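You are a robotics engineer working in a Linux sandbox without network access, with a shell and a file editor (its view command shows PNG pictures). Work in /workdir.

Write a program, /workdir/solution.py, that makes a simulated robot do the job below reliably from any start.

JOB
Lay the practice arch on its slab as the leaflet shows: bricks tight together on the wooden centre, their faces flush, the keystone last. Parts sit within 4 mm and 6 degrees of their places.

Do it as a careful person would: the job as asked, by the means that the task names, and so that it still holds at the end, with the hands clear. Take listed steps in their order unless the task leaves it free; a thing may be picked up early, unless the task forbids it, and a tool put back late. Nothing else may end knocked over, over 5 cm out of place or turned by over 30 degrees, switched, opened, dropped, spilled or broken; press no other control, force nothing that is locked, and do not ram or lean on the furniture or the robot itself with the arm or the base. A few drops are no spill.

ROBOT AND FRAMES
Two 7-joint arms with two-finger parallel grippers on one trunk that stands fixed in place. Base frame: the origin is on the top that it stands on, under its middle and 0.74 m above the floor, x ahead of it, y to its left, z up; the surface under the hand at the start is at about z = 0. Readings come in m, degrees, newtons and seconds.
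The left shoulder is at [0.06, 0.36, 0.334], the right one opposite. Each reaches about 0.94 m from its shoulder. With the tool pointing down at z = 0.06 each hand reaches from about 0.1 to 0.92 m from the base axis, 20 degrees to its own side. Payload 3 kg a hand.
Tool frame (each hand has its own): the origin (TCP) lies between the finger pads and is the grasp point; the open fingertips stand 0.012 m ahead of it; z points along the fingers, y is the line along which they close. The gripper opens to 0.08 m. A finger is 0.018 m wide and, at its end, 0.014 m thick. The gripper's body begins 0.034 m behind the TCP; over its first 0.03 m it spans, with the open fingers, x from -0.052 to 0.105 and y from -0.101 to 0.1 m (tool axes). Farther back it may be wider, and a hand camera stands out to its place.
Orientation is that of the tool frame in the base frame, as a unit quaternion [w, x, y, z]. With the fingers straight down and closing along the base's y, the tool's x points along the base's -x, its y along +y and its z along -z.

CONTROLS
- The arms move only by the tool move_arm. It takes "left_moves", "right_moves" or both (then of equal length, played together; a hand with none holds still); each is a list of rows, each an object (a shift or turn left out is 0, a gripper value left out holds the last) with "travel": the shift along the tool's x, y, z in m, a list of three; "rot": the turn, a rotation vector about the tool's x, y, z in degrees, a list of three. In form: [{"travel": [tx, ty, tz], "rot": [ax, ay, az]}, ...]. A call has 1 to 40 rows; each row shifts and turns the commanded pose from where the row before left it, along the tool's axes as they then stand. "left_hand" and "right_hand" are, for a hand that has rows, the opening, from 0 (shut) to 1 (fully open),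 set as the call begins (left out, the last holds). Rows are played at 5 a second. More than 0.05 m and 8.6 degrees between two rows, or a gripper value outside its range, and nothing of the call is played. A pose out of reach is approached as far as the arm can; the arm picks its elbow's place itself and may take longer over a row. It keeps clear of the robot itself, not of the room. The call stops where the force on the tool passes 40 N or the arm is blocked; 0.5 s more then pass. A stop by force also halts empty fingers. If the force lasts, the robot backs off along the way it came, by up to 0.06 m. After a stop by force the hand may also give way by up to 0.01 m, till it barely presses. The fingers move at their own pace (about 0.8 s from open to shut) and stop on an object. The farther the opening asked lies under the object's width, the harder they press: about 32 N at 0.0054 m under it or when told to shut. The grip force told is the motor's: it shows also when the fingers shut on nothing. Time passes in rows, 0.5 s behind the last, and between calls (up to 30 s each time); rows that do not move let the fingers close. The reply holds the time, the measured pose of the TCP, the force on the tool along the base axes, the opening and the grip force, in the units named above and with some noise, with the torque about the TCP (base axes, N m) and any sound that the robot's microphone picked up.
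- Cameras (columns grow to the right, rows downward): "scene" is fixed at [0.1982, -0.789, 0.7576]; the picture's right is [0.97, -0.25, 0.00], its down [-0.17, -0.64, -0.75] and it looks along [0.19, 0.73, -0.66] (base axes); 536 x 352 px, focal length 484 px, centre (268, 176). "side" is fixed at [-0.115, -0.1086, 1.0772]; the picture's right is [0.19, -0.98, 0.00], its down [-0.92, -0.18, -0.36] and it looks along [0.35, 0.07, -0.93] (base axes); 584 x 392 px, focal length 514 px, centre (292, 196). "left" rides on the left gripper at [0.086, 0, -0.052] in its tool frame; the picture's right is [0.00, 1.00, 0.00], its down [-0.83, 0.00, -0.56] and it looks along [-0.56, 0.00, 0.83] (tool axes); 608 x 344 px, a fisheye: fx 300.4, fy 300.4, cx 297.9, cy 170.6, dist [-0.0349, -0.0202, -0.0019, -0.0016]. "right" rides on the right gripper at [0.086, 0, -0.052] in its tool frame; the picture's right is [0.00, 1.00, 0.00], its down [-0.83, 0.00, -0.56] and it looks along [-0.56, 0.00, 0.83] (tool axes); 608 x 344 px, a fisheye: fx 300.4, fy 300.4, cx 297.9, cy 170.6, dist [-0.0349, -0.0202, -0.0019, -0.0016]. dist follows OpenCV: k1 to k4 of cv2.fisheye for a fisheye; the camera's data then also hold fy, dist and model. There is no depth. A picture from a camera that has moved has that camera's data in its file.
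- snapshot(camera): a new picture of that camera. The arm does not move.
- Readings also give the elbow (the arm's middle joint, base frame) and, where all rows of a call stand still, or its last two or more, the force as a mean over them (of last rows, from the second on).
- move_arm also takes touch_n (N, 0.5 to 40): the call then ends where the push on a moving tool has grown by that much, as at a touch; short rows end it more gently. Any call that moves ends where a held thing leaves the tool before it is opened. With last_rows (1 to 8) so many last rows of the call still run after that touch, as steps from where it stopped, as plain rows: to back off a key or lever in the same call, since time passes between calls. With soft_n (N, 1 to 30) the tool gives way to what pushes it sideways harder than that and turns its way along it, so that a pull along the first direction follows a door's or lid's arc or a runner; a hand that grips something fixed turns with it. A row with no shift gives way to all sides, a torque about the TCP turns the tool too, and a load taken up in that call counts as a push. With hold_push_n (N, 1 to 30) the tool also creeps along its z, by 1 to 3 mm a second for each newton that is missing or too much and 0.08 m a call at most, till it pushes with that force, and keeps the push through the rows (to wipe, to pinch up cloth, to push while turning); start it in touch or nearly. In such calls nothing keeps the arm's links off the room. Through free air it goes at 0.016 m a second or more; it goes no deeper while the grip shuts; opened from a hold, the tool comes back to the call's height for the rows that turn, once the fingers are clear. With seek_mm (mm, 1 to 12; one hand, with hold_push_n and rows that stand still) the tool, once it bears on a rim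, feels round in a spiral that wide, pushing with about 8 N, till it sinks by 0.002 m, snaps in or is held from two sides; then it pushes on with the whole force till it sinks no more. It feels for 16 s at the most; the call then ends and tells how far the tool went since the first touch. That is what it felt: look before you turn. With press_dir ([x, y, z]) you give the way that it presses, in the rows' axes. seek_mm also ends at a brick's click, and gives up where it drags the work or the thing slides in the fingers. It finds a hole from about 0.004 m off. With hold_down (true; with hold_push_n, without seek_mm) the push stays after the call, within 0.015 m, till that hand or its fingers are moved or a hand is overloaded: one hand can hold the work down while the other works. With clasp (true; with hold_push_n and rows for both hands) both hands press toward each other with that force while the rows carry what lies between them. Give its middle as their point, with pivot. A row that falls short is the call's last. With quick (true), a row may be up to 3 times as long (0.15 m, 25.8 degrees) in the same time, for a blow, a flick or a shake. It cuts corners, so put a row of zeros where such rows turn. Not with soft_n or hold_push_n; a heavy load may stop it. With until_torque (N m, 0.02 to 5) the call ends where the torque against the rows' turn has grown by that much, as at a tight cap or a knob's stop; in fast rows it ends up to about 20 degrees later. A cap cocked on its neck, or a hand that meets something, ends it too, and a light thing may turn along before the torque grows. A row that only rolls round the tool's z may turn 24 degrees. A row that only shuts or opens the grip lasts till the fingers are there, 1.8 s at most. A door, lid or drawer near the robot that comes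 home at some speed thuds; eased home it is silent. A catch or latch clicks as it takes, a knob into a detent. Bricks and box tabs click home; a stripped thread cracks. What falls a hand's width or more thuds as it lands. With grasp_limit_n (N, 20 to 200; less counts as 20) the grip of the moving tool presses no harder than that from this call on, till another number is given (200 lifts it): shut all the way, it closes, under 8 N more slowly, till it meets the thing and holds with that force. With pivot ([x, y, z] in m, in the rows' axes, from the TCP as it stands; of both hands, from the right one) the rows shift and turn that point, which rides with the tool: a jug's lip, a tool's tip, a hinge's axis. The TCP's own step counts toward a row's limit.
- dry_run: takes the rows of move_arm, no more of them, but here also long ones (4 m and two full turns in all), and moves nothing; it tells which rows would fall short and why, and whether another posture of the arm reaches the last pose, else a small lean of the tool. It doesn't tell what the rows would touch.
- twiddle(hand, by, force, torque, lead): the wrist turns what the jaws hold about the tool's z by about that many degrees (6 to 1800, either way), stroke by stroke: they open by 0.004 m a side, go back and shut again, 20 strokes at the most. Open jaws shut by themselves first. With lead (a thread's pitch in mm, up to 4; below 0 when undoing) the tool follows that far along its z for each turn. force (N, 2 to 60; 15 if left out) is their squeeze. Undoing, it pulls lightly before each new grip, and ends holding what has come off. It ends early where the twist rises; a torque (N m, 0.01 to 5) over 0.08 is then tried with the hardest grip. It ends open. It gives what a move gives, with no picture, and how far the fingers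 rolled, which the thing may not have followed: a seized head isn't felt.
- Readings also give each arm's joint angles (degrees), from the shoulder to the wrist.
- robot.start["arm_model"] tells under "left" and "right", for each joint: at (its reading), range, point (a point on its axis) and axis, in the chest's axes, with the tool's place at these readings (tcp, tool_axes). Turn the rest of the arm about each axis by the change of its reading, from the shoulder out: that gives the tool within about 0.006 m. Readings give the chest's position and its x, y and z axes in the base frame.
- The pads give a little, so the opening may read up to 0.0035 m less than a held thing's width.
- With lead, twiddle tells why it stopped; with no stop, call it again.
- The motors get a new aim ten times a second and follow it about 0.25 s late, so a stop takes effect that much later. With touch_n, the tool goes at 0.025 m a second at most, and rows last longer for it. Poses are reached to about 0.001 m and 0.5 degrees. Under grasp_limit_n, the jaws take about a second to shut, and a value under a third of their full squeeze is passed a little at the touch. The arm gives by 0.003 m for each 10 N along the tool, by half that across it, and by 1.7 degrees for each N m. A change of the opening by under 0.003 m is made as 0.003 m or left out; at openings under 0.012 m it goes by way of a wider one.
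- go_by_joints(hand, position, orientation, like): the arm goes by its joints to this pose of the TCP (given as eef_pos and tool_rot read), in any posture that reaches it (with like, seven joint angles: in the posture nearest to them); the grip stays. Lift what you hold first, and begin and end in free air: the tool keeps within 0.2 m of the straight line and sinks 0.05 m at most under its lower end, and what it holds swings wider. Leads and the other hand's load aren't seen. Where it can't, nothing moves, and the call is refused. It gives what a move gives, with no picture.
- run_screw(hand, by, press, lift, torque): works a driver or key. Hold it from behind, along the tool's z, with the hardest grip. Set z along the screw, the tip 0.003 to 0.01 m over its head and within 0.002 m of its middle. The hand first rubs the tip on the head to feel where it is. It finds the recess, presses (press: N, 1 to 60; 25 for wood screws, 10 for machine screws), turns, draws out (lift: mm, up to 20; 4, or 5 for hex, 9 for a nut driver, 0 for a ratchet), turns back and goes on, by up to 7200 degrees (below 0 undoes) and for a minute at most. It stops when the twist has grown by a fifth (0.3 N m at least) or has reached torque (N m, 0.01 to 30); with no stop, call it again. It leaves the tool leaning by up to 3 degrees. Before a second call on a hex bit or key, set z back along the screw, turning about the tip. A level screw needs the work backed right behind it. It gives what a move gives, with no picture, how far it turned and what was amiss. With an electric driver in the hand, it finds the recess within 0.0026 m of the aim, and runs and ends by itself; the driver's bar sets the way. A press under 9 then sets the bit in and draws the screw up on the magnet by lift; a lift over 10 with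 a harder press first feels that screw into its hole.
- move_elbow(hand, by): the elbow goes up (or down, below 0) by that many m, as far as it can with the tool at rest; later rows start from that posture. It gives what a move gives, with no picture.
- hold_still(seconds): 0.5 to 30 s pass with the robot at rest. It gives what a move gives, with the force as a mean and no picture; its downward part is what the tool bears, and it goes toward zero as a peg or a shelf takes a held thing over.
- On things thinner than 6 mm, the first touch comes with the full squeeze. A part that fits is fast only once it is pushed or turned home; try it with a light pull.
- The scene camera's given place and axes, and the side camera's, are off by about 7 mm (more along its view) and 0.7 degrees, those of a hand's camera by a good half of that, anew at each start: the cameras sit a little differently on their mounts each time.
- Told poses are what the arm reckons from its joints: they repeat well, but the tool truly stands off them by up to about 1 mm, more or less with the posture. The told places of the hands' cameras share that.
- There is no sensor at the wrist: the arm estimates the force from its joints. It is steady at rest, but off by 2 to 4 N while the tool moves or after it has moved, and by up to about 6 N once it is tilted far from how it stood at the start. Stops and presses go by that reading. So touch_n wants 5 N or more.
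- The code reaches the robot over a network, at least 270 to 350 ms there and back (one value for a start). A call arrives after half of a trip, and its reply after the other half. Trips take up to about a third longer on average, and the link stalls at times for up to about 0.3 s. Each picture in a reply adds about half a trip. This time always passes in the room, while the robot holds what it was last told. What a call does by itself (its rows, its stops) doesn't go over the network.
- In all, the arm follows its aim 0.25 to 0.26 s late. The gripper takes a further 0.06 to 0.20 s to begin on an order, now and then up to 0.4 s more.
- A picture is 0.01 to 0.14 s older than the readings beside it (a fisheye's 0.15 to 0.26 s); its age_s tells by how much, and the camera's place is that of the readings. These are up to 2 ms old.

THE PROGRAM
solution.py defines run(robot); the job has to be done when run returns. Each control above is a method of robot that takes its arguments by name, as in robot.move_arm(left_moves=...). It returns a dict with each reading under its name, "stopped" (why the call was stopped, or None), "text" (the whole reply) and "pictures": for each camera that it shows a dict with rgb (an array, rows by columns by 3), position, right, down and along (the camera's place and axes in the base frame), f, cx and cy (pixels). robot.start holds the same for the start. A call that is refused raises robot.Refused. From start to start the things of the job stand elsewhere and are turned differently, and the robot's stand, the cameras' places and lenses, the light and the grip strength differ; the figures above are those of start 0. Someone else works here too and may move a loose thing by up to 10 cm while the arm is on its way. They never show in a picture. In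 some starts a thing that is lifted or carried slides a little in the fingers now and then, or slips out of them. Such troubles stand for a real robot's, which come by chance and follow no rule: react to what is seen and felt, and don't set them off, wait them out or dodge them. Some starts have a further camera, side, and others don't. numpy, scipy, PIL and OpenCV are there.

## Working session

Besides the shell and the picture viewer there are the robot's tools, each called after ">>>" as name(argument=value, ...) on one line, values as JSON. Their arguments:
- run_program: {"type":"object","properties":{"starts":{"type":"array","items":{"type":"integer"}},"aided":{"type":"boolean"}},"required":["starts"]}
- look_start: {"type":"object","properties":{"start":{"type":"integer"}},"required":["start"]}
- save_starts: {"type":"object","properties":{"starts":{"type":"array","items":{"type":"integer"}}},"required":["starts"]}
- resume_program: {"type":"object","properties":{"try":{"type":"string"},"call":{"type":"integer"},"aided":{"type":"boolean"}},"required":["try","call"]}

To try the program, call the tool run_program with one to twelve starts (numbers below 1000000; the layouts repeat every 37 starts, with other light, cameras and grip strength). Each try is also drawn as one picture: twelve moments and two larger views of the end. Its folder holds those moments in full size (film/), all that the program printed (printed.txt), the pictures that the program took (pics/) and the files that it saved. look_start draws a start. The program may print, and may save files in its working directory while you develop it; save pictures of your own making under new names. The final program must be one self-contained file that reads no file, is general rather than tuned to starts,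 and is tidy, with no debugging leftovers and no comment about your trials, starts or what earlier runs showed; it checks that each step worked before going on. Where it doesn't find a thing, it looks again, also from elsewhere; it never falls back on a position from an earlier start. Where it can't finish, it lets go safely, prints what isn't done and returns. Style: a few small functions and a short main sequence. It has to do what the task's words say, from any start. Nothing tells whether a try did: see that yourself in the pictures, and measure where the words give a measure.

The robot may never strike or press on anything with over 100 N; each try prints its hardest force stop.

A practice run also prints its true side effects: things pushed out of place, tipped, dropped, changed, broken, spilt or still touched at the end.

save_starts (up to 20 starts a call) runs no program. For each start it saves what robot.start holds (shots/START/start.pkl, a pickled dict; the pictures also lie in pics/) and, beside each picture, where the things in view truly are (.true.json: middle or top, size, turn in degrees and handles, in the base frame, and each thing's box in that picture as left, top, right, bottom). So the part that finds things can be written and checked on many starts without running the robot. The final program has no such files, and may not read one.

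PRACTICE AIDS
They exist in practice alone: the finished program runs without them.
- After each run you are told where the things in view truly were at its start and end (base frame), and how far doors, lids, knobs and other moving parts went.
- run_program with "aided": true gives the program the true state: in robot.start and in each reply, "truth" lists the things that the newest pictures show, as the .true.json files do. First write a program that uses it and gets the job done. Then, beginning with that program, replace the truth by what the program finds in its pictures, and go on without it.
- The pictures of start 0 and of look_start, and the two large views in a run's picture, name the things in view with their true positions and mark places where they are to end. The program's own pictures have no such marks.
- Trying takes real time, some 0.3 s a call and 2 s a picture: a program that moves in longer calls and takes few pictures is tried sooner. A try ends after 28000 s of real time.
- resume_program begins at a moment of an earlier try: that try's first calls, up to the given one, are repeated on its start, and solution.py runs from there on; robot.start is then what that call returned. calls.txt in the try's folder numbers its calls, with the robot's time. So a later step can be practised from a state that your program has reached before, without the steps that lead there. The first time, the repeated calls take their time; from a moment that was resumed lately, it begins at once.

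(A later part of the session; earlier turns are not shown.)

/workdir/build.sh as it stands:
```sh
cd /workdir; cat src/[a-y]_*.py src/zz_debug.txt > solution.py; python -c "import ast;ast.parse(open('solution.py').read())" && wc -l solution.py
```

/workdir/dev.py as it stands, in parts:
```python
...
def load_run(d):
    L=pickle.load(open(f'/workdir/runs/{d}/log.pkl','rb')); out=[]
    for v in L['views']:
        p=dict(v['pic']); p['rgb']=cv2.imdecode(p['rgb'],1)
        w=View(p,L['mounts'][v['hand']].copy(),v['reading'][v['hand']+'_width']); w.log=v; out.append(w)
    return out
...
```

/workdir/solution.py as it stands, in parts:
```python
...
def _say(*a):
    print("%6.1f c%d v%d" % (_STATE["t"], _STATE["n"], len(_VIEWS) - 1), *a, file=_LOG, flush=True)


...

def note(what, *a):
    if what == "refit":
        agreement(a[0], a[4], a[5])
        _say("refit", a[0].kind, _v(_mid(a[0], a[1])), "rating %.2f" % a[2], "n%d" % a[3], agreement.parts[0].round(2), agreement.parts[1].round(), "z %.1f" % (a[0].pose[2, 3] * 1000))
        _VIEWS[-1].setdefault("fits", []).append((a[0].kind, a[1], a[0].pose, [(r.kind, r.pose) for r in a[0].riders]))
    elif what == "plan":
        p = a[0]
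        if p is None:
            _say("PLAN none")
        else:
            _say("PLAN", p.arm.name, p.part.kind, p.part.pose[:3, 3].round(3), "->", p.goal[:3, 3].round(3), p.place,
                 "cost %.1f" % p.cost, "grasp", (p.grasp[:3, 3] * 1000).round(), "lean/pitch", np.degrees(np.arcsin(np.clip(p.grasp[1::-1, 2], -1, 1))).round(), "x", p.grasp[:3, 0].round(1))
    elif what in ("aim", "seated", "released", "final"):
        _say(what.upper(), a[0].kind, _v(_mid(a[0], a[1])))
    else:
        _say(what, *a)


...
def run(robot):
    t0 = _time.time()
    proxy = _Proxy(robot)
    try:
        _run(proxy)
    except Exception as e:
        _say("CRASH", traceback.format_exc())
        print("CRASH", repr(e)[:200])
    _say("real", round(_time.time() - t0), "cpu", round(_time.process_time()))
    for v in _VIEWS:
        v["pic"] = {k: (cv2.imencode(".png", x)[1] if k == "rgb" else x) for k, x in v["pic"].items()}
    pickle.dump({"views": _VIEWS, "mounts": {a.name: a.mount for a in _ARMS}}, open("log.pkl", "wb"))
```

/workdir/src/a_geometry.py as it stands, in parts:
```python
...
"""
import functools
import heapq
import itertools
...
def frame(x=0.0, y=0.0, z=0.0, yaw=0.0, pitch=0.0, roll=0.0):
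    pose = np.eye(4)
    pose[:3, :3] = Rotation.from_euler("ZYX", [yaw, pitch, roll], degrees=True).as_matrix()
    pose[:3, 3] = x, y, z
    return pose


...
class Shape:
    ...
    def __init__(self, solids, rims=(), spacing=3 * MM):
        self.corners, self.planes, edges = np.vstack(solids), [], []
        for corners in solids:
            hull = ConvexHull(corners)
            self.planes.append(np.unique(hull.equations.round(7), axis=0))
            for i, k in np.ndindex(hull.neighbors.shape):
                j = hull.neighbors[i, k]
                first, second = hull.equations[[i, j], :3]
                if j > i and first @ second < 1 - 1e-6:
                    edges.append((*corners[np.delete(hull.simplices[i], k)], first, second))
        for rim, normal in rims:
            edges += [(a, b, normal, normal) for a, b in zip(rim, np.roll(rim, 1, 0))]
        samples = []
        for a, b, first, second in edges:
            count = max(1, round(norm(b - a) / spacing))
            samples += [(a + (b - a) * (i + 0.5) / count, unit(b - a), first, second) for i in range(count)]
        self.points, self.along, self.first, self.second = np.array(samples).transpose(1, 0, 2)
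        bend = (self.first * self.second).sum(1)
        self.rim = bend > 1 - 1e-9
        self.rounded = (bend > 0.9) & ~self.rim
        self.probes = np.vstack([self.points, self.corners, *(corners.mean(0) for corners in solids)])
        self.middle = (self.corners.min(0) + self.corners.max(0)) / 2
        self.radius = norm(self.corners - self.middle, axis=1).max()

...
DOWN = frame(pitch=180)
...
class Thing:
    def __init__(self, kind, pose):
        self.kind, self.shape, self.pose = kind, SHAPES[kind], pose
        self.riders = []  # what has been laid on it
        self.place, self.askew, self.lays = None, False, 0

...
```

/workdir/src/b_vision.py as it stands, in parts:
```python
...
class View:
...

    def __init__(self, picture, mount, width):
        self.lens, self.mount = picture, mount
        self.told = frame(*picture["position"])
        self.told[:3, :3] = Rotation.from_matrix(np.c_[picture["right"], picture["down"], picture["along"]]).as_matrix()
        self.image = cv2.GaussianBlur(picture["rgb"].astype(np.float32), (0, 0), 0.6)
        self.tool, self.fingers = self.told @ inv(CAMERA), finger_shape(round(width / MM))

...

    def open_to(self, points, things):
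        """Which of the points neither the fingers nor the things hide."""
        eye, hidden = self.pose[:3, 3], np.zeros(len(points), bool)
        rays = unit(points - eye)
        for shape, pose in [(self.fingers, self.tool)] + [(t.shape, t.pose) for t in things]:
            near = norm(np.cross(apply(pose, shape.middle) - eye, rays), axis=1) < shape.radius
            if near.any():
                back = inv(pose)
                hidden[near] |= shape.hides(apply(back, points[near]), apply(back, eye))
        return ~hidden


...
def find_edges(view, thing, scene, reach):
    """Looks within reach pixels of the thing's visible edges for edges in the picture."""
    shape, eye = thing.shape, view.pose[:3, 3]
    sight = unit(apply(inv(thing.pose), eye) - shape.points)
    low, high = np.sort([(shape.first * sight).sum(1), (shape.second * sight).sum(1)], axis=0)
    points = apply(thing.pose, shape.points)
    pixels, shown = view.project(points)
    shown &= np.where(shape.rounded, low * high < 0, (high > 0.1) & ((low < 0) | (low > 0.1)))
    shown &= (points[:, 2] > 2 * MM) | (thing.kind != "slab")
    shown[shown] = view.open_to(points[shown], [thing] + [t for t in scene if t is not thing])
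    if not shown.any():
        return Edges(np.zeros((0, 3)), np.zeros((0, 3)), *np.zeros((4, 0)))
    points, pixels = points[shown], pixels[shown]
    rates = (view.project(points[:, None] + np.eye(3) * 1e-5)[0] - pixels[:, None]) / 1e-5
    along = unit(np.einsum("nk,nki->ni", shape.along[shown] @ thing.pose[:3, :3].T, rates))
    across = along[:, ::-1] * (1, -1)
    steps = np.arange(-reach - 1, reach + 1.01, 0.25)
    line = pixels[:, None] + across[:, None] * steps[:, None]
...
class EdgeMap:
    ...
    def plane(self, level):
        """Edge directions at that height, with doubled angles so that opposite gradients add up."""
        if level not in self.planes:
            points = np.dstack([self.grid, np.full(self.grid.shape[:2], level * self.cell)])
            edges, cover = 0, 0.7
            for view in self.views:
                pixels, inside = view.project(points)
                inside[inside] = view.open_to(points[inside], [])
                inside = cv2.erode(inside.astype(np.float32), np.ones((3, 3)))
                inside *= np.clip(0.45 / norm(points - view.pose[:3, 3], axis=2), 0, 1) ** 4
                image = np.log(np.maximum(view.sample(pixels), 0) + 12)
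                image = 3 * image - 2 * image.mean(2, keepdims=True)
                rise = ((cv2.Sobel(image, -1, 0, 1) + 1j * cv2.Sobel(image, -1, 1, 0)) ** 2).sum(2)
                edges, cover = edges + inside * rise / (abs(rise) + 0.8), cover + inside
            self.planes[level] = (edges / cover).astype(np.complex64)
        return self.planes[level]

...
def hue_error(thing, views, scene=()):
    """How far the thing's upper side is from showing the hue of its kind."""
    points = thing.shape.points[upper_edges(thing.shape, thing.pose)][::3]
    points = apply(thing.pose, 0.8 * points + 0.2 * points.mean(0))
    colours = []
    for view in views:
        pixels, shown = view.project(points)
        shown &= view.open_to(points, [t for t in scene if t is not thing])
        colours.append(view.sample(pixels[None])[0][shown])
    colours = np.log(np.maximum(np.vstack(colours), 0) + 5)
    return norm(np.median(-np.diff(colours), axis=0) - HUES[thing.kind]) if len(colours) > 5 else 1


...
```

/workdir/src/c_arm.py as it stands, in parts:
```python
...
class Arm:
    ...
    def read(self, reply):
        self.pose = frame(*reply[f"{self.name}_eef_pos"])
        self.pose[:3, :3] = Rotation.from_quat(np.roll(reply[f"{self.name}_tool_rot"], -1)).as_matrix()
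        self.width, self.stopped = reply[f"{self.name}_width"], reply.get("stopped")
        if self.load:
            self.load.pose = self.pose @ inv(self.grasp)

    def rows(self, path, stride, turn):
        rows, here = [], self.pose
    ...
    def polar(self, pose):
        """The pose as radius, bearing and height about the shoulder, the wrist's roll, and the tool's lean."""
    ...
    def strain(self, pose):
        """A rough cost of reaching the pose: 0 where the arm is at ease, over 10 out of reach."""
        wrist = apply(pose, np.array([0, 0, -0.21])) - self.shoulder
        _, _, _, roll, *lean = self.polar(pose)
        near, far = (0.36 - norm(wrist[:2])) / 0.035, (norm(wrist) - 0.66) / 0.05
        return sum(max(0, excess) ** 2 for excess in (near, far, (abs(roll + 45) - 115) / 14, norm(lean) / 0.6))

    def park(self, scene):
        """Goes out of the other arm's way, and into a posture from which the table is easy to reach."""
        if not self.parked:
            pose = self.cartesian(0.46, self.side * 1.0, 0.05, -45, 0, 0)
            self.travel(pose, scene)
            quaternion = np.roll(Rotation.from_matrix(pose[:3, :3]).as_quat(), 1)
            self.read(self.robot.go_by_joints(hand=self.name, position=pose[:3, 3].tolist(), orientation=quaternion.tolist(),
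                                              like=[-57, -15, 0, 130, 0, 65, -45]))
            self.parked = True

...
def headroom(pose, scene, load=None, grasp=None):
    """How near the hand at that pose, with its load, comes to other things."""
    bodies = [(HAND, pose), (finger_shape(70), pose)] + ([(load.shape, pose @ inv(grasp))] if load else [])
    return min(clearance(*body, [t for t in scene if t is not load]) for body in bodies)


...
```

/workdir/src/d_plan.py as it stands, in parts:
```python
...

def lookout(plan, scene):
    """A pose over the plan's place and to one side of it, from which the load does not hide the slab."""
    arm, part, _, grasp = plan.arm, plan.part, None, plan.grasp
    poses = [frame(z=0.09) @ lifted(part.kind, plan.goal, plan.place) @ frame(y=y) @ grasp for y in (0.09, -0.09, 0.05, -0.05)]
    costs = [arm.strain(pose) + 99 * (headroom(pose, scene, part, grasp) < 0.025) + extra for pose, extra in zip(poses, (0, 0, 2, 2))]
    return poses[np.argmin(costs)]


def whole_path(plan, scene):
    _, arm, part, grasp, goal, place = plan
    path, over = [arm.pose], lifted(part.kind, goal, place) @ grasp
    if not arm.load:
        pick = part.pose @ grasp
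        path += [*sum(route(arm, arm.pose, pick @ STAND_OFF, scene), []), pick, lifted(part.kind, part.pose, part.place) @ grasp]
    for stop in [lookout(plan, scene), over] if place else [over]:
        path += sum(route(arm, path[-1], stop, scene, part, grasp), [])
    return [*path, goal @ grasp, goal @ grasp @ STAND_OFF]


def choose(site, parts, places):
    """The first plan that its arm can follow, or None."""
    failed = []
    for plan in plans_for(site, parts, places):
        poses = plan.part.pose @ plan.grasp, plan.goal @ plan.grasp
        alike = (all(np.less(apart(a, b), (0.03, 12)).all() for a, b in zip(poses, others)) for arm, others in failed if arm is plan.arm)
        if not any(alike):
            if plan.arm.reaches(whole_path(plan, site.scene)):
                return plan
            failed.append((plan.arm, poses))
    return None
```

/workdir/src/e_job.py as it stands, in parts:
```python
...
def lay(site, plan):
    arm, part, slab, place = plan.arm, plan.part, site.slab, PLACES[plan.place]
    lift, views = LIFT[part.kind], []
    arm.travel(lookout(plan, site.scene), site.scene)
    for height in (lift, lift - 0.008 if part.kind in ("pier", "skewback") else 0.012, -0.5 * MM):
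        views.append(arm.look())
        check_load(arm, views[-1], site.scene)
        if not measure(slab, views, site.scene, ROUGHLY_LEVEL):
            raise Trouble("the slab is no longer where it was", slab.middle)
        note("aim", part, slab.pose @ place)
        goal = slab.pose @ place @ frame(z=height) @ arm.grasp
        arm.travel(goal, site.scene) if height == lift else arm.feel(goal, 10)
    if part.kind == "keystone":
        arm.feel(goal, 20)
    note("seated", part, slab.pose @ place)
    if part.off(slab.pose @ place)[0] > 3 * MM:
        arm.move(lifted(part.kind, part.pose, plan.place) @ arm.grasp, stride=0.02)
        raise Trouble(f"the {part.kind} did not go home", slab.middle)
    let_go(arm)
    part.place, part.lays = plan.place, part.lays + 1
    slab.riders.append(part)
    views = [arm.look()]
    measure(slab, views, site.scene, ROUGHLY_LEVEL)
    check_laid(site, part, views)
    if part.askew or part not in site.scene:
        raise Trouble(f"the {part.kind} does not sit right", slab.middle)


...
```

View /workdir/v/a.png

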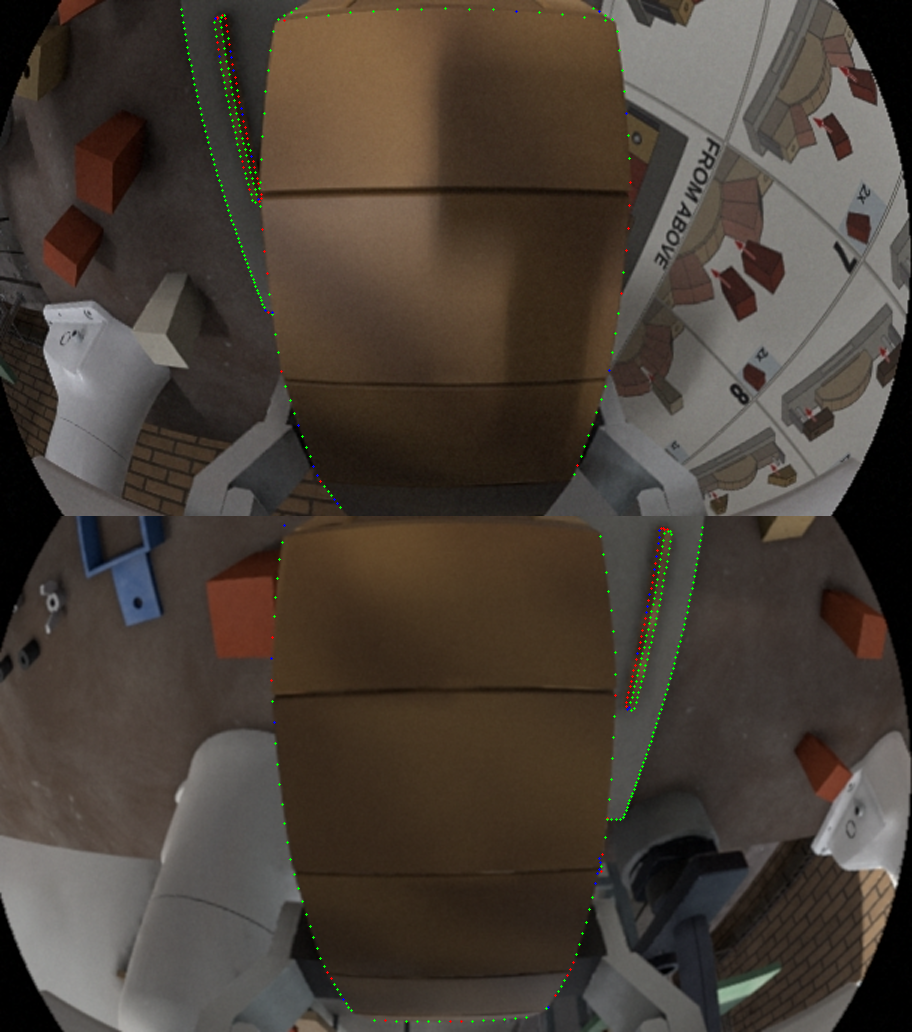

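```bash
cd /workdir && sort -n v/t9a.txt | tail -8; python - <<'E'
p='src/a_geometry.py'; s=open(p).read()
s=s.replace('''        self.rounded = (bend > 0.9) & ~self.rim
''','''        self.rounded = (bend > 0.9) & ~self.rim
        self.groove = (bend > 0.95) & ~self.rim  # shows only from close by
''')
open(p,'w').write(s)
p='src/b_vision.py'; s=open(p).read()
s=s.replace("def __init__(self, picture, mount, width):\n        self.lens, self.mount = picture, mount","def __init__(self, picture, mount, width):\n        self.lens, self.mount, self.carried = picture, mount, {}")
s=s.replace('''    def open_to(self, points, things):''','''    def beside(self, thing, scene):
        """The other things, with the hand's load as it was when the picture was taken."""
        return [self.carried.get(other, other) for other in scene if other is not thing]

    def open_to(self, points, things):''')
s=s.replace('''    shown &= np.where(shape.rounded, low * high < 0, (high > 0.1) & ((low < 0) | (low > 0.1)))
''','''    smooth = shape.rounded & ~(shape.groove & (norm(points - eye, axis=1) < 0.2))
    shown &= np.where(smooth, low * high < 0, (high > 0.1) & ((low < 0) | (low > 0.1)))
''')
s=s.replace("[thing] + [t for t in scene if t is not thing])","[thing, *view.beside(thing, scene)])")
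s=s.replace("view.open_to(points[inside], [])","view.open_to(points[inside], view.carried.values())")
s=s.replace("view.open_to(points, [t for t in scene if t is not thing])","view.open_to(points, view.beside(thing, scene))")
open(p,'w').write(s)
p='src/c_arm.py'; s=open(p).read()
s=s.replace('''            self.load.pose = self.pose @ inv(self.grasp)
        return view''','''            self.load.pose = self.pose @ inv(self.grasp)
            view.carried[self.load] = Thing(self.load.kind, self.load.pose)
        return view''')
s=s.replace('''            self.read(self.robot.go_by_joints(hand=self.name, position=pose[:3, 3].tolist(), orientation=quaternion.tolist(),
                                              like=[-57, -15, 0, 130, 0, 65, -45]))
''','''            with contextlib.suppress(self.robot.Refused):
                self.read(self.robot.go_by_joints(hand=self.name, position=pose[:3, 3].tolist(),
                                                  orientation=quaternion.tolist(), like=[-57, -15, 0, 130, 0, 65, -45]))
''')
open(p,'w').write(s)
p='src/a_geometry.py'; s=open(p).read()
s=s.replace("import functools\n","import contextlib\nimport functools\n")
open(p,'w').write(s)
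p='src/d_plan.py'; s=open(p).read()
a=s.index("def lookout"); b=s.index("def whole_path")
s=s[:a]+'''def lookout(site, plan):
    """A pose beside the slab and across it, from which both its ends show past the load."""
    arm, options = plan.arm, []
    roll = arm.polar(plan.goal @ plan.grasp)[3]
    for yaw, aside, height in itertools.product((90, -90, 60, -60, 120, -120), (0.12, 0.06, 0), (0.17, 0.21, 0.25, 0.29)):
        pose = site.slab.pose @ frame(yaw=yaw) @ frame(-aside, 0, height) @ DOWN
        cost = arm.strain(pose) + abs(abs(yaw) - 90) / 30 + 15 * (height - aside) + abs(arm.polar(pose)[3] - roll) / 100
        options.append((cost, pose))
    options.sort(key=lambda option: option[0])
    return next((pose for _, pose in options if headroom(pose, site.scene, plan.part, plan.grasp) > 0.025), options[-1][1])


'''+s[b:]
s=s.replace('''def whole_path(plan, scene):
    _, arm, part, grasp, goal, place = plan
''','''def whole_path(site, plan):
    (_, arm, part, grasp, goal, place), scene = plan, site.scene
''').replace("lookout(plan, scene), over]","lookout(site, plan), over]").replace("whole_path(plan, site.scene)","whole_path(site, plan)")
open(p,'w').write(s)
p='src/e_job.py'; s=open(p).read()
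s=s.replace("lookout(plan, site.scene)","lookout(site, plan)")
open(p,'w').write(s)
p='src/zz_debug.txt'; s=open(p).read()
s=s.replace('''def note(what, *a):
''','''_print, _TROUBLES = print, []


def print(*a, **k):
    if "file" in k or str(a[0]).startswith(("CRASH", "Not laid", "The arch")):
        _print(*a, **k)


def note(what, *a):
    if what == "TROUBLE":
        _TROUBLES.append(str(a[0]))
        if len(_TROUBLES) > 3 and len(set(_TROUBLES[-4:])) == 1 or len(_TROUBLES) > 11:
            _say(what, *a)
            raise RuntimeError("dev abort: " + str(a[0]))
''')
s=s.replace('''    _say("real"''','''    _print(len(_TROUBLES), "troubles:", "; ".join(dict.fromkeys(_TROUBLES))[:400])
    _say("real"''')
open(p,'w').write(s)
p='dev.py'; s=open(p).read()
s=s.replace("w.log=v; out.append(w)","w.log=v; out.append(w)")
open(p,'w').write(s)
E
sh build.sh; rm -rf runs/010_start*/pics; du -sh runs; df -h /workdir | tail -1
```

```text
22 30 **centre[0.43 0.12]** [pierL10 L0 y [0.26 0.45]>[ 0.17 -0.01]] [pierR4 L0 y [ 0.31 -0.09]>[ 0.29 -0.08]] sR8 bR10 [brickR5 L0 y [0.2  0.24]>[0.42 0.13]] bL9
24 1 
26 2 bL8
28 1 bR8
30 2 [pierL0 L0 y [0.46 0.28]>[0.47 0.27]] kR10
32 3 [centreR0 L8 y [ 0.49 -0.05]>[ 0.42 -0.29]] [pierL0 L0 y [0.5  0.25]>[0.5  0.29]] bR8 [keystoneR1 L0 X [0.49 0.1 ]>[ 0.37 -0.44]]
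34 4 [centreL2 L8 y [ 0.49 -0.03]>[ 0.17 -0.15]] [pierL1 L0 y [0.51 0.23]>[0.51 0.27]] bR9 [brickL5 L0 y [ 0.2  -0.27]>[ 0.48 -0.13]]
36 4 bR10 bR8 [brickL0 L0 X [ 0.24 -0.  ]>[ 0.13 -0.12]]
1181 solution.py
698M	runs
/dev/vda        252G  2.5G   79G   4% /
```

>>> run_program(starts=[1,24,28], aided=true)

```text
start 1: the program ran to its end; ended at 791 s after 393 calls; force stops 0; side effects: arch centre is still touched; picture: runs/011_start1/film.png
truly, at the start (base frame, m): arch slab middle [0.364, -0.049, 0.045], turned -88.0 degrees; arch centre middle [0.468, -0.005, 0.034], turned -88.0 degrees; pier brick middle [0.487, 0.291, 0.017], turned 108.0 degrees; skewback middle [0.131, 0.026, 0.019], turned -22.0 degrees; pier brick middle [0.566, -0.304, 0.017], turned -126.0 degrees; skewback middle [0.453, -0.284, 0.019], turned 26.0 degrees; arch brick middle [0.215, 0.135, 0.028], turned 71.0 degrees; arch brick middle [0.344, 0.197, 0.028], turned 81.0 degrees; arch brick middle [0.221, 0.215, 0.028], turned 5.0 degrees; arch brick middle [0.222, -0.074, 0.028], turned -26.0 degrees; arch brick middle [0.24, 0.065, 0.028], turned -175.0 degrees; arch brick middle [0.122, -0.155, 0.028], turned 50.0 degrees; keystone middle [0.221, -0.233, 0.036], turned 4.0 degrees; leaflet middle [0.631, -0.027, 0.133], turned -92.0 degrees; filling collar middle [0.377, 0.41, 0.01], turned 0.0 degrees
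truly, at the end (base frame, m): arch slab middle [0.364, -0.049, 0.045], turned -88.0 degrees; arch centre middle [0.365, -0.049, 0.138], turned -88.0 degrees; pier brick middle [0.359, 0.073, 0.044], turned 92.0 degrees; skewback middle [0.369, -0.171, 0.08], turned -88.0 degrees; pier brick middle [0.369, -0.171, 0.044], turned -88.0 degrees; skewback middle [0.359, 0.072, 0.08], turned 92.0 degrees; arch brick middle [0.459, -0.321, 0.028], turned 135.0 degrees; arch brick middle [0.344, 0.197, 0.028], turned 81.0 degrees; arch brick middle [0.221, 0.215, 0.028], turned 5.0 degrees; arch brick middle [0.363, -0.045, 0.043], turned -88.0 degrees; arch brick middle [0.24, 0.065, 0.028], turned -175.0 degrees; arch brick middle [0.122, -0.155, 0.028], turned 50.0 degrees; keystone middle [0.221, -0.233, 0.036], turned 4.0 degrees; leaflet middle [0.631, -0.027, 0.133], turned -92.0 degrees; mould plate middle [0.352, 0.715, 0.049], turned -90.0 degrees; mould wall middle [0.459, 0.84, 0.025], turned -88.0 degrees
CRASH RuntimeError('dev abort: the centre did not go home')
5 troubles: the brick did not go home; the centre did not go home

start 24: the program ran to its end; ended at 1216 s after 618 calls; force stops 0; side effects: none; picture: runs/011_start24/film.png
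truly, at the start (base frame, m): arch slab middle [0.335, -0.009, 0.045], turned -97.0 degrees; arch centre middle [0.473, -0.093, 0.034], turned -81.0 degrees; pier brick middle [0.392, 0.294, 0.017], turned -103.0 degrees; skewback middle [0.502, 0.287, 0.019], turned 16.0 degrees; pier brick middle [0.511, -0.416, 0.017], turned -152.0 degrees; skewback middle [0.09, -0.164, 0.019], turned 2.0 degrees; arch brick middle [0.101, 0.151, 0.028], turned -83.0 degrees; arch brick middle [0.187, 0.044, 0.028], turned -99.0 degrees; arch brick middle [0.19, -0.048, 0.028], turned 16.0 degrees; arch brick middle [0.264, -0.316, 0.028], turned 170.0 degrees; arch brick middle [0.114, -0.038, 0.028], turned 125.0 degrees; arch brick middle [0.218, -0.225, 0.028], turned -90.0 degrees; keystone middle [0.4, -0.258, 0.036], turned -95.0 degrees; leaflet middle [0.637, 0.004, 0.133], turned -86.0 degrees; filling collar middle [0.377, 0.41, 0.01], turned 0.0 degrees
truly, at the end (base frame, m): arch slab middle [0.335, -0.009, 0.045], turned -97.0 degrees; arch centre middle [0.336, -0.01, 0.061], turned 83.0 degrees; pier brick middle [0.35, 0.111, 0.044], turned 83.0 degrees; skewback middle [0.35, 0.11, 0.08], turned 83.0 degrees; pier brick middle [0.321, -0.13, 0.044], turned -97.0 degrees; skewback middle [0.321, -0.129, 0.08], turned -97.0 degrees; arch brick middle [0.052, 0.089, 0.023], turned -39.0 degrees; arch brick middle [0.346, 0.079, 0.09], turned -97.0 degrees; arch brick middle [0.344, 0.052, 0.107], turned 83.0 degrees; arch brick middle [0.327, -0.071, 0.108], turned -97.0 degrees; arch brick middle [0.324, -0.098, 0.091], turned -97.0 degrees; arch brick middle [0.218, -0.225, 0.028], turned -90.0 degrees; keystone middle [0.4, -0.258, 0.036], turned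 -95.0 degrees; mould plate middle [0.352, 0.715, 0.049], turned -90.0 degrees; divider middle [0.272, 0.921, 0.031], turned -90.0 degrees; mould wall middle [0.459, 0.84, 0.025], turned -88.0 degrees
Not laid: centre +0, pier +1, pier -1, brick +1, brick -1, keystone +0
3 troubles: the pier did not go home; the brick has slipped from the fingers

start 28: the program ran to its end; ended at 1288 s after 657 calls; force stops 0; side effects: none; picture: runs/011_start28/film.png
truly, at the start (base frame, m): arch slab middle [0.342, -0.034, 0.045], turned -86.0 degrees; arch centre middle [0.459, -0.014, 0.034], turned -89.0 degrees; pier brick middle [0.387, 0.265, 0.017], turned -130.0 degrees; skewback middle [0.269, 0.235, 0.019], turned -171.0 degrees; pier brick middle [0.533, -0.29, 0.017], turned -107.0 degrees; skewback middle [0.377, -0.33, 0.019], turned -96.0 degrees; arch brick middle [0.129, -0.007, 0.028], turned 73.0 degrees; arch brick middle [0.172, 0.059, 0.028], turned 9.0 degrees; arch brick middle [0.293, 0.33, 0.028], turned -52.0 degrees; arch brick middle [0.193, -0.169, 0.028], turned 57.0 degrees; arch brick middle [0.198, -0.077, 0.028], turned 118.0 degrees; arch brick middle [0.544, -0.185, 0.028], turned -110.0 degrees; keystone middle [0.233, -0.332, 0.036], turned 17.0 degrees; leaflet middle [0.637, 0.075, 0.133], turned -93.0 degrees
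truly, at the end (base frame, m): arch slab middle [0.342, -0.034, 0.045], turned -86.0 degrees; arch centre middle [0.342, -0.033, 0.061], turned -86.0 degrees; pier brick middle [0.334, 0.088, 0.044], turned 94.0 degrees; skewback middle [0.335, 0.086, 0.08], turned 94.0 degrees; pier brick middle [0.35, -0.155, 0.044], turned -86.0 degrees; skewback middle [0.35, -0.155, 0.08], turned -86.0 degrees; arch brick middle [0.347, -0.124, 0.091], turned -86.0 degrees; arch brick middle [0.336, 0.055, 0.091], turned -86.0 degrees; arch brick middle [0.267, 0.328, 0.016], turned -62.0 degrees; arch brick middle [0.246, -0.128, 0.028], turned 167.0 degrees; arch brick middle [0.151, -0.115, 0.023], turned 148.0 degrees; arch brick middle [0.544, -0.185, 0.028], turned -110.0 degrees; keystone middle [0.233, -0.332, 0.036], turned 17.0 degrees; mould plate middle [0.352, 0.715, 0.049], turned -90.0 degrees; mould wall middle [0.459, 0.84, 0.025], turned -88.0 degrees; spacer middle [0.247, 0.575, 0.01], turned -90.0 degrees
Not laid: centre +0, pier +1, pier -1, brick +2, brick -2, brick +1, brick -1, keystone +0
6 troubles: the pier did not go home; the skewback has slipped from the fingers; the brick is not seen in the fingers; the brick has slipped from the fingers
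```

```bash
cd /workdir && cat > lg.sh <<'E'
# brief log: lg.sh RUN [from] [to]
grep -E "PLAN|TROUBLE|SEATED|RELEASED|found|CRASH|real|STOP|dry:|rating (0\.[0-3]|-)" runs/$1/log.txt | sed -e 's/the force on the tool changed by as much as was asked; the commanded pose now lies on the row.s line, as far along as the tool got/touch/; s/stopped in row/row/; s/hand would fall short/short/; s/another posture of the arm reaches the last pose/other posture/; s/ lean\/pitch/ l\/p/; s/array//g; s/  */ /g' | cut -c1-${4:-175} | sed -n "${2:-1},${3:-400}p"
E
sh lg.sh 011_start24
```

```text
 0.0 c0 v-1 PLAN none
 88.0 c43 v9 PLAN right centre [ 0.473 -0.092 0. ] -> [ 0.336 -0.009 0.027] ('centre', 0) cost 9.8 grasp [ 0. 0. 50.] l/p [0. 0.] x [-1. 0. -0.]
 163.2 c66 v15 SEATED centre (0.0 0.4 -0.5 | 0.0 0.0 0.2)
 168.1 c70 v16 RELEASED centre (-1.2 -0.6 -0.1 | -0.0 -0.1 -0.1)
 178.9 c74 v16 PLAN right pier [ 0.51 -0.415 0. ] -> [ 0.321 -0.128 0.027] ('pier', -1) cost 2.2 grasp [-22. 0. 30.] l/p [ 0. -0.] x [ 1. -0. -0.]
 222.4 c98 v22 STOP right row 10 (right hand): touch [-0.7, 2.1, -0.3] w 0.0456 []
 222.4 c98 v22 SEATED pier (-0.9 -0.4 28.4 | -0.1 0.2 0.1)
 224.1 c99 v22 TROUBLE the pier did not go home
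 248.3 c113 v25 RELEASED centre (-1.2 -0.6 -0.1 | -0.0 -0.1 -0.1)
 248.3 c113 v25 found [] missing before []
 248.3 c114 v25 PLAN right pier [ 0.375 -0.078 0.236] -> [ 0.321 -0.129 0.027] ('pier', -1) cost 0.8 grasp [-21. 1. 31.] l/p [0. 3.] x [ 1. -0. 0.1]
 268.5 c125 v28 STOP right row 14 (right hand): touch [0.3, -0.3, -0.8] w 0.046 []
 268.5 c125 v28 SEATED pier (1.0 -0.4 -1.4 | 0.1 -0.2 0.2)
 273.2 c129 v29 RELEASED pier (0.5 0.6 -0.6 | -0.3 2.3 0.3)
 281.6 c132 v29 PLAN left pier [0.392 0.295 0. ] -> [0.351 0.112 0.027] ('pier', 1) cost 3.5 grasp [-22. 0. 30.] l/p [ 0. -0.] x [ 1. -0. -0.]
 327.6 c155 v35 STOP left row 14 (left hand): touch [0.4, 0.7, -1.3] w 0.046 []
 327.6 c155 v35 SEATED pier (-0.6 0.3 1.1 | -0.4 -0.7 -0.0)
 333.4 c159 v36 RELEASED pier (0.4 0.2 0.6 | -0.8 0.6 -0.3)
 346.3 c163 v36 PLAN left skewback [0.502 0.288 0. ] -> [0.351 0.111 0.061] ('skewback', 1) cost 1.0 grasp [10. 0. 26.] l/p [ 0. 16.] x [ 1. -0. 0.3]
 387.7 c186 v42 STOP left row 8 (left hand): touch [0.1, 0.3, 0.2] w 0.046 []
 387.7 c186 v42 SEATED skewback (-0.7 -0.1 0.1 | 0.3 -0.5 -0.2)
 392.4 c190 v43 RELEASED skewback (-0.4 -0.1 -0.1 | -0.0 0.2 -0.3)
 400.5 c194 v43 PLAN left skewback [ 0.091 -0.164 -0. ] -> [ 0.321 -0.129 0.061] ('skewback', -1) cost 3.7 grasp [22. 0. 33.] l/p [0. 0.] x [-1. 0. -0.]
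 443.2 c218 v49 STOP left row 8 (left hand): touch [0.3, 0.1, -2.0] w 0.046 []
 443.2 c218 v49 SEATED skewback (0.9 -0.1 1.3 | -0.1 0.2 -0.1)
 448.0 c222 v50 RELEASED skewback (0.7 0.1 0.7 | -0.1 -1.4 -0.2)
 458.1 c226 v50 PLAN left brick [0.188 0.045 0. ] -> [0.345 0.064 0.069] ('brick', 3) cost 1.1 grasp [ 0. 0. 40.] l/p [0. 8.] x [ 1. -0. 0.1]
 478.0 c235 v52 STOP left row 3 (left hand): the held thing left the tool; the commanded pose is now the measured one [1.2, 0.8, 0.0] w 0.0191 []
 478.0 c235 v52 TROUBLE the brick has slipped from the fingers
 507.0 c251 v55 RELEASED centre (-0.4 -0.8 0.6 | -0.2 0.4 -0.2)
 507.0 c251 v55 RELEASED pier (0.5 1.1 -0.2 | 0.5 0.4 0.2)
 507.0 c251 v55 RELEASED pier (-0.3 0.1 0.5 | -0.5 -0.3 -0.2)
 507.0 c251 v55 RELEASED skewback (-0.6 0.1 0.2 | -0.3 -0.0 -0.6)
 507.0 c251 v55 RELEASED skewback (-0.1 0.0 0.3 | 0.3 -0.2 -0.2)
 507.0 c251 v55 found [('brick', ([0.189, 0.042, 0.028]), ([0., 0., 1.]))] missing before ['brick']
 507.0 c252 v55 PLAN left brick [0.189 0.042 0. ] -> [0.345 0.062 0.069] ('brick', 3) cost 1.1 grasp [ 0. 0. 40.] l/p [0. 8.] x [ 1. -0. 0.1]
 560.0 c277 v61 SEATED brick (-0.8 -0.5 -0.2 | -0.2 -0.2 0.3)
 565.0 c281 v62 RELEASED brick (-0.5 -0.1 -0.3 | -0.1 1.1 0.0)
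 574.6 c285 v62 PLAN left brick [ 0.114 -0.038 -0. ] -> [ 0.327 -0.08 0.069] ('brick', -3) cost 1.2 grasp [ 0. 0. 40.] l/p [ 0. -8.] x [ 1. -0. -0.1]
 624.4 c310 v68 SEATED brick (-0.1 0.4 1.1 | 0.1 -0.2 0.0)
 629.8 c314 v69 RELEASED brick (-0.5 0.3 0.5 | -0.2 0.0 -0.1)
 639.6 c318 v69 PLAN left brick [ 0.19 -0.048 0. ] -> [0.342 0.04 0.083] ('brick', 2) cost 0.4 grasp [ 0. 0. 40.] l/p [0. 8.] x [ 1. -0. 0.1]
 686.0 c344 v75 STOP left row 3 (left hand): touch [1.6, 3.2, 1.6] w 0.046 []
 686.0 c344 v75 SEATED brick (-1.2 -0.6 -0.0 | 0.1 -0.1 0.2)
 691.0 c348 v76 RELEASED brick (-0.6 -0.8 0.3 | -0.3 1.5 -0.2)
 699.0 c352 v76 PLAN left brick [ 0.264 -0.316 0. ] -> [ 0.33 -0.058 0.083] ('brick', -2) cost 1.6 grasp [ 0. 0. 40.] l/p [ 0. -0.] x [ 1. -0. -0.]
 749.9 c377 v82 SEATED brick (-0.0 0.0 1.0 | 0.1 -0.5 0.1)
 755.7 c381 v83 RELEASED brick (-0.8 0.2 0.5 | 0.1 0.0 -0.3)
 768.4 c385 v83 dry: right short: row 14, 15, 16 (row 14: the arm would meet the other arm; short by 0.006 m and 0.0 degrees; other posture)
 768.4 c386 v83 dry: right short: row 14, 15, 16 (row 14: the arm would meet the other arm; short by 0.006 m and 0.0 degrees; other posture)
 768.4 c387 v83 PLAN right brick [0.101 0.151 0. ] -> [ 0.333 -0.034 0.091] ('brick', -1) cost 6.0 grasp [ 0. 0. 40.] l/p [ 0. -16.] x [-1. 0. 0.3]
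 800.6 c401 v86 STOP right row 6 (right hand): the held thing left the tool; the commanded pose is now the measured one [-0.1, -0.6, 0.3] w 0.009 ['heard: thud']
 800.6 c401 v86 TROUBLE the brick has slipped from the fingers
 844.1 c420 v89 RELEASED pier (0.8 0.6 -0.0 | 0.1 0.9 0.5)
 844.1 c420 v89 RELEASED pier (-0.3 0.1 0.2 | 0.2 -0.1 -0.4)
 844.1 c420 v89 RELEASED skewback (-0.5 -0.1 0.2 | 0.0 0.2 -0.2)
 844.1 c420 v89 RELEASED skewback (-0.7 0.1 0.5 | 0.2 -0.6 -0.5)
 844.1 c420 v89 RELEASED brick (-0.3 -0.0 -0.3 | -0.1 0.7 -0.9)
 844.1 c420 v89 RELEASED brick (0.9 0.4 0.7 | -0.1 0.4 0.2)
 844.1 c420 v89 RELEASED brick (-0.3 -0.5 0.2 | -0.0 0.2 -0.0)
 844.1 c420 v89 RELEASED brick (0.1 0.2 0.5 | -0.1 -0.4 -0.1)
 844.1 c420 v89 found [('brick', ([0.053, 0.089, 0.023]), ([-0., 1., 0.]))] missing before ['centre', 'brick']
 844.1 c420 v89 PLAN none
 939.3 c462 v99 RELEASED pier (1.1 -0.5 -0.0 | 0.1 1.4 1.8)
 939.3 c462 v99 refit pier (0.1 -0.3 0.0 | -0.0 0.0 0.9) rating 0.09 n1 [0. 0.76] [ 14. 101.] z 27.0
 939.3 c462 v99 RELEASED skewback (-0.4 0.1 0.4 | 0.0 -0.0 -0.4)
 939.3 c462 v99 RELEASED skewback (-0.7 -0.1 0.5 | 0.2 1.0 -0.3)
 939.3 c462 v99 RELEASED brick (-0.2 0.1 -0.3 | -0.0 0.6 -0.2)
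 939.3 c462 v99 RELEASED brick (0.6 -0.0 0.5 | -1.2 -0.5 -0.3)
 939.3 c462 v99 RELEASED brick (-0.1 -0.9 -0.1 | -0.5 0.2 -0.3)
 939.3 c462 v99 RELEASED brick (-0.4 0.3 0.3 | -0.2 0.0 -0.1)
 939.3 c462 v99 found [('centre', ([ 0.362, -0.924, 0.08 ]), ([ 1., -0., 0.]))] missing before ['centre', 'pier']
 939.3 c463 v99 dry: right short: row 5, 6 (row 5: the arm is stretched; short by 0.02 m and 6.0 degrees; other posture)
 939.3 c464 v99 dry: right short: row 5, 6 (row 5: the arm is stretched; short by 0.02 m and 6.0 degrees; other posture)
 939.3 c465 v99 dry: right short: row 5, 6 (row 5: the arm is stretched; short by 0.02 m and 6.0 degrees; other posture)
 939.3 c466 v99 dry: right short: row 5, 6 (row 5: the arm is stretched; short by 0.02 m and 6.0 degrees; other posture)
 939.3 c467 v99 dry: right short: row 5, 6 (row 5: the arm is stretched; short by 0.02 m and 6.0 degrees; other posture)
 939.3 c468 v99 dry: right short: row 5, 6, 20 (row 5: the arm is stretched; short by 0.02 m and 6.0 degrees; no clear posture reaches the last pose from here; it does with th
 939.3 c469 v99 dry: right short: row 4, 5, 6 (row 4: the arm is stretched; short by 0.066 m and 17.0 degrees; other posture)
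 939.3 c470 v99 dry: right short: row 4, 5, 6 (row 4: the arm is stretched; short by 0.066 m and 17.0 degrees; other posture)
 939.3 c471 v99 dry: right short: row 4, 5, 6 (row 4: the arm is stretched; short by 0.066 m and 17.0 degrees; other posture)
 939.3 c472 v99 dry: right short: row 4, 5, 6 (row 4: the arm is stretched; short by 0.066 m and 17.0 degrees; other posture)
 939.3 c473 v99 dry: right short: row 4, 5, 6 (row 4: the arm is stretched; short by 0.066 m and 17.0 degrees; other posture)
 939.3 c474 v99 dry: right short: row 4, 5, 6 (row 4: the arm is stretched; short by 0.066 m and 17.0 degrees; other posture)
 939.3 c475 v99 dry: right short: row 5, 6, 7 (row 5: the arm is stretched; short by 0.039 m and 12.0 degrees; other posture)
 939.3 c476 v99 dry: right short: row 5, 6, 7 (row 5: the arm is stretched; short by 0.039 m and 12.0 degrees; other posture)
 939.3 c477 v99 dry: right short: row 5, 6, 7 (row 5: the arm is stretched; short by 0.039 m and 12.0 degrees; other posture)
 939.3 c478 v99 dry: right short: row 5, 6, 7, 8, 9, 10 (row 5: the arm is stretched; short by 0.116 m and 30.0 degrees; other posture)
 939.3 c479 v99 dry: right short: row 5, 6, 7, 8, 9, 10 (row 5: the arm is stretched; short by 0.116 m and 30.0 degrees; other posture)
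 939.3 c480 v99 dry: right short: row 5, 6, 7, 8, 9, 10 (row 5: the arm is stretched; short by 0.116 m and 30.0 degrees; other posture)
 939.3 c481 v99 dry: right short: row 5, 6, 7, 8, 9, 10, 15 (row 5: the arm is stretched; short by 0.116 m and 30.0 degrees; other posture)
 939.3 c482 v99 dry: right short: row 5, 6, 7, 8, 9, 10 (row 5: the arm is stretched; short by 0.116 m and 30.0 degrees; other posture)
 939.3 c483 v99 dry: right short: row 5, 6, 7, 8, 9, 10 (row 5: the arm is stretched; short by 0.116 m and 30.0 degrees; other posture)
 939.3 c484 v99 dry: right short: row 5, 6, 7, 8, 9 (row 5: the arm is stretched; short by 0.064 m and 19.0 degrees; other posture)
 939.3 c485 v99 dry: right short: row 5, 6, 7, 8, 9 (row 5: the arm is stretched; short by 0.064 m and 19.0 degrees; other posture)
 939.3 c486 v99 dry: right short: row 5, 6, 7, 8, 9 (row 5: the arm is stretched; short by 0.064 m and 19.0 degrees; other posture)
 939.3 c486 v99 PLAN none
1059.0 c528 v109 RELEASED pier (1.5 -2.9 0.5 | 0.5 2.7 5.4)
1059.0 c528 v109 RELEASED skewback (-0.7 0.1 0.6 | 0.0 0.6 -0.3)
1059.0 c528 v109 RELEASED skewback (-0.5 -0.3 -0.0 | -0.3 -0.1 -0.4)
1059.0 c528 v109 RELEASED brick (-0.2 0.4 -0.3 | 0.6 0.6 0.0)
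1059.0 c528 v109 RELEASED brick (0.8 -0.4 0.7 | -1.8 -1.1 -0.4)
1059.0 c528 v109 RELEASED brick (-0.2 -0.8 -0.2 | -0.4 -0.1 -0.4)
1059.0 c528 v109 RELEASED brick (0.3 -0.2 0.5 | -1.1 -0.3 0.3)
1059.0 c528 v109 found [] missing before ['pier']
1059.0 c529 v109 dry: right short: row 5, 6 (row 5: the arm is stretched; short by 0.021 m and 7.0 degrees; other posture)
1059.0 c530 v109 dry: right short: row 5, 6 (row 5: the arm is stretched; short by 0.021 m and 7.0 degrees; other posture)
1059.0 c531 v109 dry: right short: row 5, 6 (row 5: the arm is stretched; short by 0.021 m and 7.0 degrees; other posture)
1059.0 c532 v109 dry: right short: row 5, 6 (row 5: the arm is stretched; short by 0.021 m and 7.0 degrees; other posture)
1059.0 c533 v109 dry: right short: row 5, 6 (row 5: the arm is stretched; short by 0.021 m and 7.0 degrees; other posture)
1059.0 c534 v109 dry: right short: row 5, 6, 19, 20 (row 5: the arm is stretched; short by 0.021 m and 7.0 degrees; no clear posture reaches the last pose from here; it does w
1059.0 c535 v109 dry: right short: row 4, 5, 6 (row 4: the arm is stretched; short by 0.067 m and 17.0 degrees; other posture)
1059.0 c536 v109 dry: right short: row 4, 5, 6 (row 4: the arm is stretched; short by 0.067 m and 17.0 degrees; other posture)
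1059.0 c537 v109 dry: right short: row 4, 5, 6 (row 4: the arm is stretched; short by 0.067 m and 17.0 degrees; other posture)
1059.0 c538 v109 dry: right short: row 4, 5, 6 (row 4: the arm is stretched; short by 0.067 m and 17.0 degrees; other posture)
1059.0 c539 v109 dry: right short: row 4, 5, 6 (row 4: the arm is stretched; short by 0.067 m and 17.0 degrees; other posture)
1059.0 c540 v109 dry: right short: row 4, 5, 6 (row 4: the arm is stretched; short by 0.067 m and 17.0 degrees; other posture)
1059.0 c541 v109 dry: right short: row 5, 6, 7 (row 5: the arm is stretched; short by 0.039 m and 12.0 degrees; other posture)
1059.0 c542 v109 dry: right short: row 5, 6, 7 (row 5: the arm is stretched; short by 0.039 m and 12.0 degrees; other posture)
1059.0 c543 v109 dry: right short: row 5, 6, 7 (row 5: the arm is stretched; short by 0.039 m and 12.0 degrees; other posture)
1059.0 c544 v109 dry: right short: row 5, 6, 7, 8, 9, 10 (row 5: the arm is stretched; short by 0.117 m and 30.0 degrees; other posture)
1059.0 c545 v109 dry: right short: row 5, 6, 7, 8, 9, 10 (row 5: the arm is stretched; short by 0.117 m and 30.0 degrees; other posture)
1059.0 c546 v109 dry: right short: row 5, 6, 7, 8, 9, 10 (row 5: the arm is stretched; short by 0.117 m and 30.0 degrees; other posture)
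1059.0 c547 v109 dry: right short: row 5, 6, 7, 8, 9, 10, 15 (row 5: the arm is stretched; short by 0.117 m and 30.0 degrees; other posture)
1059.0 c548 v109 dry: right short: row 5, 6, 7, 8, 9, 10, 11, 12, 13, 14, 15, 16 (row 5: the arm is stretched; short by 0.117 m and 30.0 degrees; other posture)
1059.0 c549 v109 dry: right short: row 5, 6, 7, 8, 9, 10 (row 5: the arm is stretched; short by 0.117 m and 30.0 degrees; other posture)
1059.0 c550 v109 dry: right short: row 5, 6, 7, 8, 9 (row 5: the arm is stretched; short by 0.065 m and 19.0 degrees; other posture)
1059.0 c551 v109 dry: right short: row 5, 6, 7, 8, 9 (row 5: the arm is stretched; short by 0.065 m and 19.0 degrees; other posture)
1059.0 c552 v109 dry: right short: row 5, 6, 7, 8, 9 (row 5: the arm is stretched; short by 0.065 m and 19.0 degrees; other posture)
1059.0 c552 v109 PLAN none
1174.1 c594 v119 refit centre (0.1 3.1 2.4 | 0.4 0.0 0.0) rating 0.16 n1 [0.24 0.14] [ 41. 217.] z 80.2
1174.1 c594 v119 RELEASED skewback (-0.3 0.2 0.3 | -0.0 -0.2 -0.5)
1174.1 c594 v119 RELEASED skewback (-0.6 -0.4 0.0 | -0.3 0.3 -0.5)
1174.1 c594 v119 RELEASED brick (-0.1 0.6 -0.4 | 0.6 0.8 -0.1)
1174.1 c594 v119 RELEASED brick (0.7 -0.1 0.5 | -1.1 -1.9 -0.5)
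1174.1 c594 v119 RELEASED brick (-0.3 -0.8 -0.2 | -0.7 0.3 -0.4)
1174.1 c594 v119 RELEASED brick (-0.1 0.1 0.1 | -0.9 -0.3 0.0)
1174.1 c594 v119 found [('centre', ([ 0.392, -0.919, 0.08 ]), ([ 1., -0., 0.]))] missing before ['centre', 'pier', 'pier']
1174.1 c595 v119 dry: right short: row 5, 6, 7 (row 5: the arm is stretched; short by 0.027 m and 8.0 degrees; other posture)
1174.1 c596 v119 dry: right short: row 5, 6, 7 (row 5: the arm is stretched; short by 0.027 m and 8.0 degrees; other posture)
1174.1 c597 v119 dry: right short: row 5, 6, 7 (row 5: the arm is stretched; short by 0.027 m and 8.0 degrees; other posture)
1174.1 c598 v119 dry: right short: row 5, 6, 7 (row 5: the arm is stretched; short by 0.027 m and 8.0 degrees; other posture)
1174.1 c599 v119 dry: right short: row 5, 6, 7 (row 5: the arm is stretched; short by 0.027 m and 8.0 degrees; other posture)
1174.1 c600 v119 dry: right short: row 5, 6, 7, 18, 19 (row 5: the arm is stretched; short by 0.027 m and 8.0 degrees; no clear posture reaches the last pose from here; it doe
1174.1 c601 v119 dry: right short: row 4, 5, 6, 7, 8 (row 4: the arm is stretched; short by 0.074 m and 18.0 degrees; other posture)
1174.1 c602 v119 dry: right short: row 4, 5, 6, 7, 8 (row 4: the arm is stretched; short by 0.074 m and 18.0 degrees; other posture)
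1174.1 c603 v119 dry: right short: row 4, 5, 6, 7, 8 (row 4: the arm is stretched; short by 0.074 m and 18.0 degrees; other posture)
1174.1 c604 v119 dry: right short: row 4, 5, 6, 7, 8 (row 4: the arm is stretched; short by 0.074 m and 18.0 degrees; other posture)
1174.1 c605 v119 dry: right short: row 4, 5, 6, 7, 8 (row 4: the arm is stretched; short by 0.074 m and 18.0 degrees; other posture)
1174.1 c606 v119 dry: right short: row 4, 5, 6, 7, 8 (row 4: the arm is stretched; short by 0.074 m and 18.0 degrees; other posture)
1174.1 c607 v119 dry: right short: row 5, 6, 7, 8, 9 (row 5: the arm is stretched; short by 0.064 m and 20.0 degrees; other posture)
1174.1 c608 v119 dry: right short: row 5, 6, 7, 8, 9 (row 5: the arm is stretched; short by 0.064 m and 20.0 degrees; other posture)
1174.1 c609 v119 dry: right short: row 5, 6, 7, 8, 9 (row 5: the arm is stretched; short by 0.064 m and 20.0 degrees; other posture)
1174.1 c610 v119 dry: right short: row 5, 6, 7, 8, 9 (row 5: the arm is stretched; short by 0.064 m and 20.0 degrees; other posture)
1174.1 c611 v119 dry: right short: row 5, 6, 7, 8, 9 (row 5: the arm is stretched; short by 0.064 m and 20.0 degrees; other posture)
1174.1 c612 v119 dry: right short: row 5, 6, 7, 8, 9 (row 5: the arm is stretched; short by 0.064 m and 20.0 degrees; other posture)
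1174.1 c613 v119 dry: right short: row 5, 6, 7, 8, 9, 10 (row 5: the arm is stretched; short by 0.122 m and 31.0 degrees; other posture)
1174.1 c614 v119 dry: right short: row 5, 6, 7, 8, 9, 10 (row 5: the arm is stretched; short by 0.122 m and 31.0 degrees; other posture)
1174.1 c615 v119 dry: right short: row 5, 6, 7, 8, 9, 10 (row 5: the arm is stretched; short by 0.122 m and 31.0 degrees; other posture)
1174.1 c616 v119 dry: right short: row 5, 6, 7, 8, 9, 10, 15 (row 5: the arm is stretched; short by 0.122 m and 31.0 degrees; other posture)
1174.1 c617 v119 dry: right short: row 5, 6, 7, 8, 9, 10 (row 5: the arm is stretched; short by 0.122 m and 31.0 degrees; other posture)
1174.1 c618 v119 dry: right short: row 5, 6, 7, 8, 9, 10, 13 (row 5: the arm is stretched; short by 0.122 m and 31.0 degrees; other posture)
1174.1 c618 v119 PLAN none
1174.1 c618 v119 real 1381 cpu 195
```

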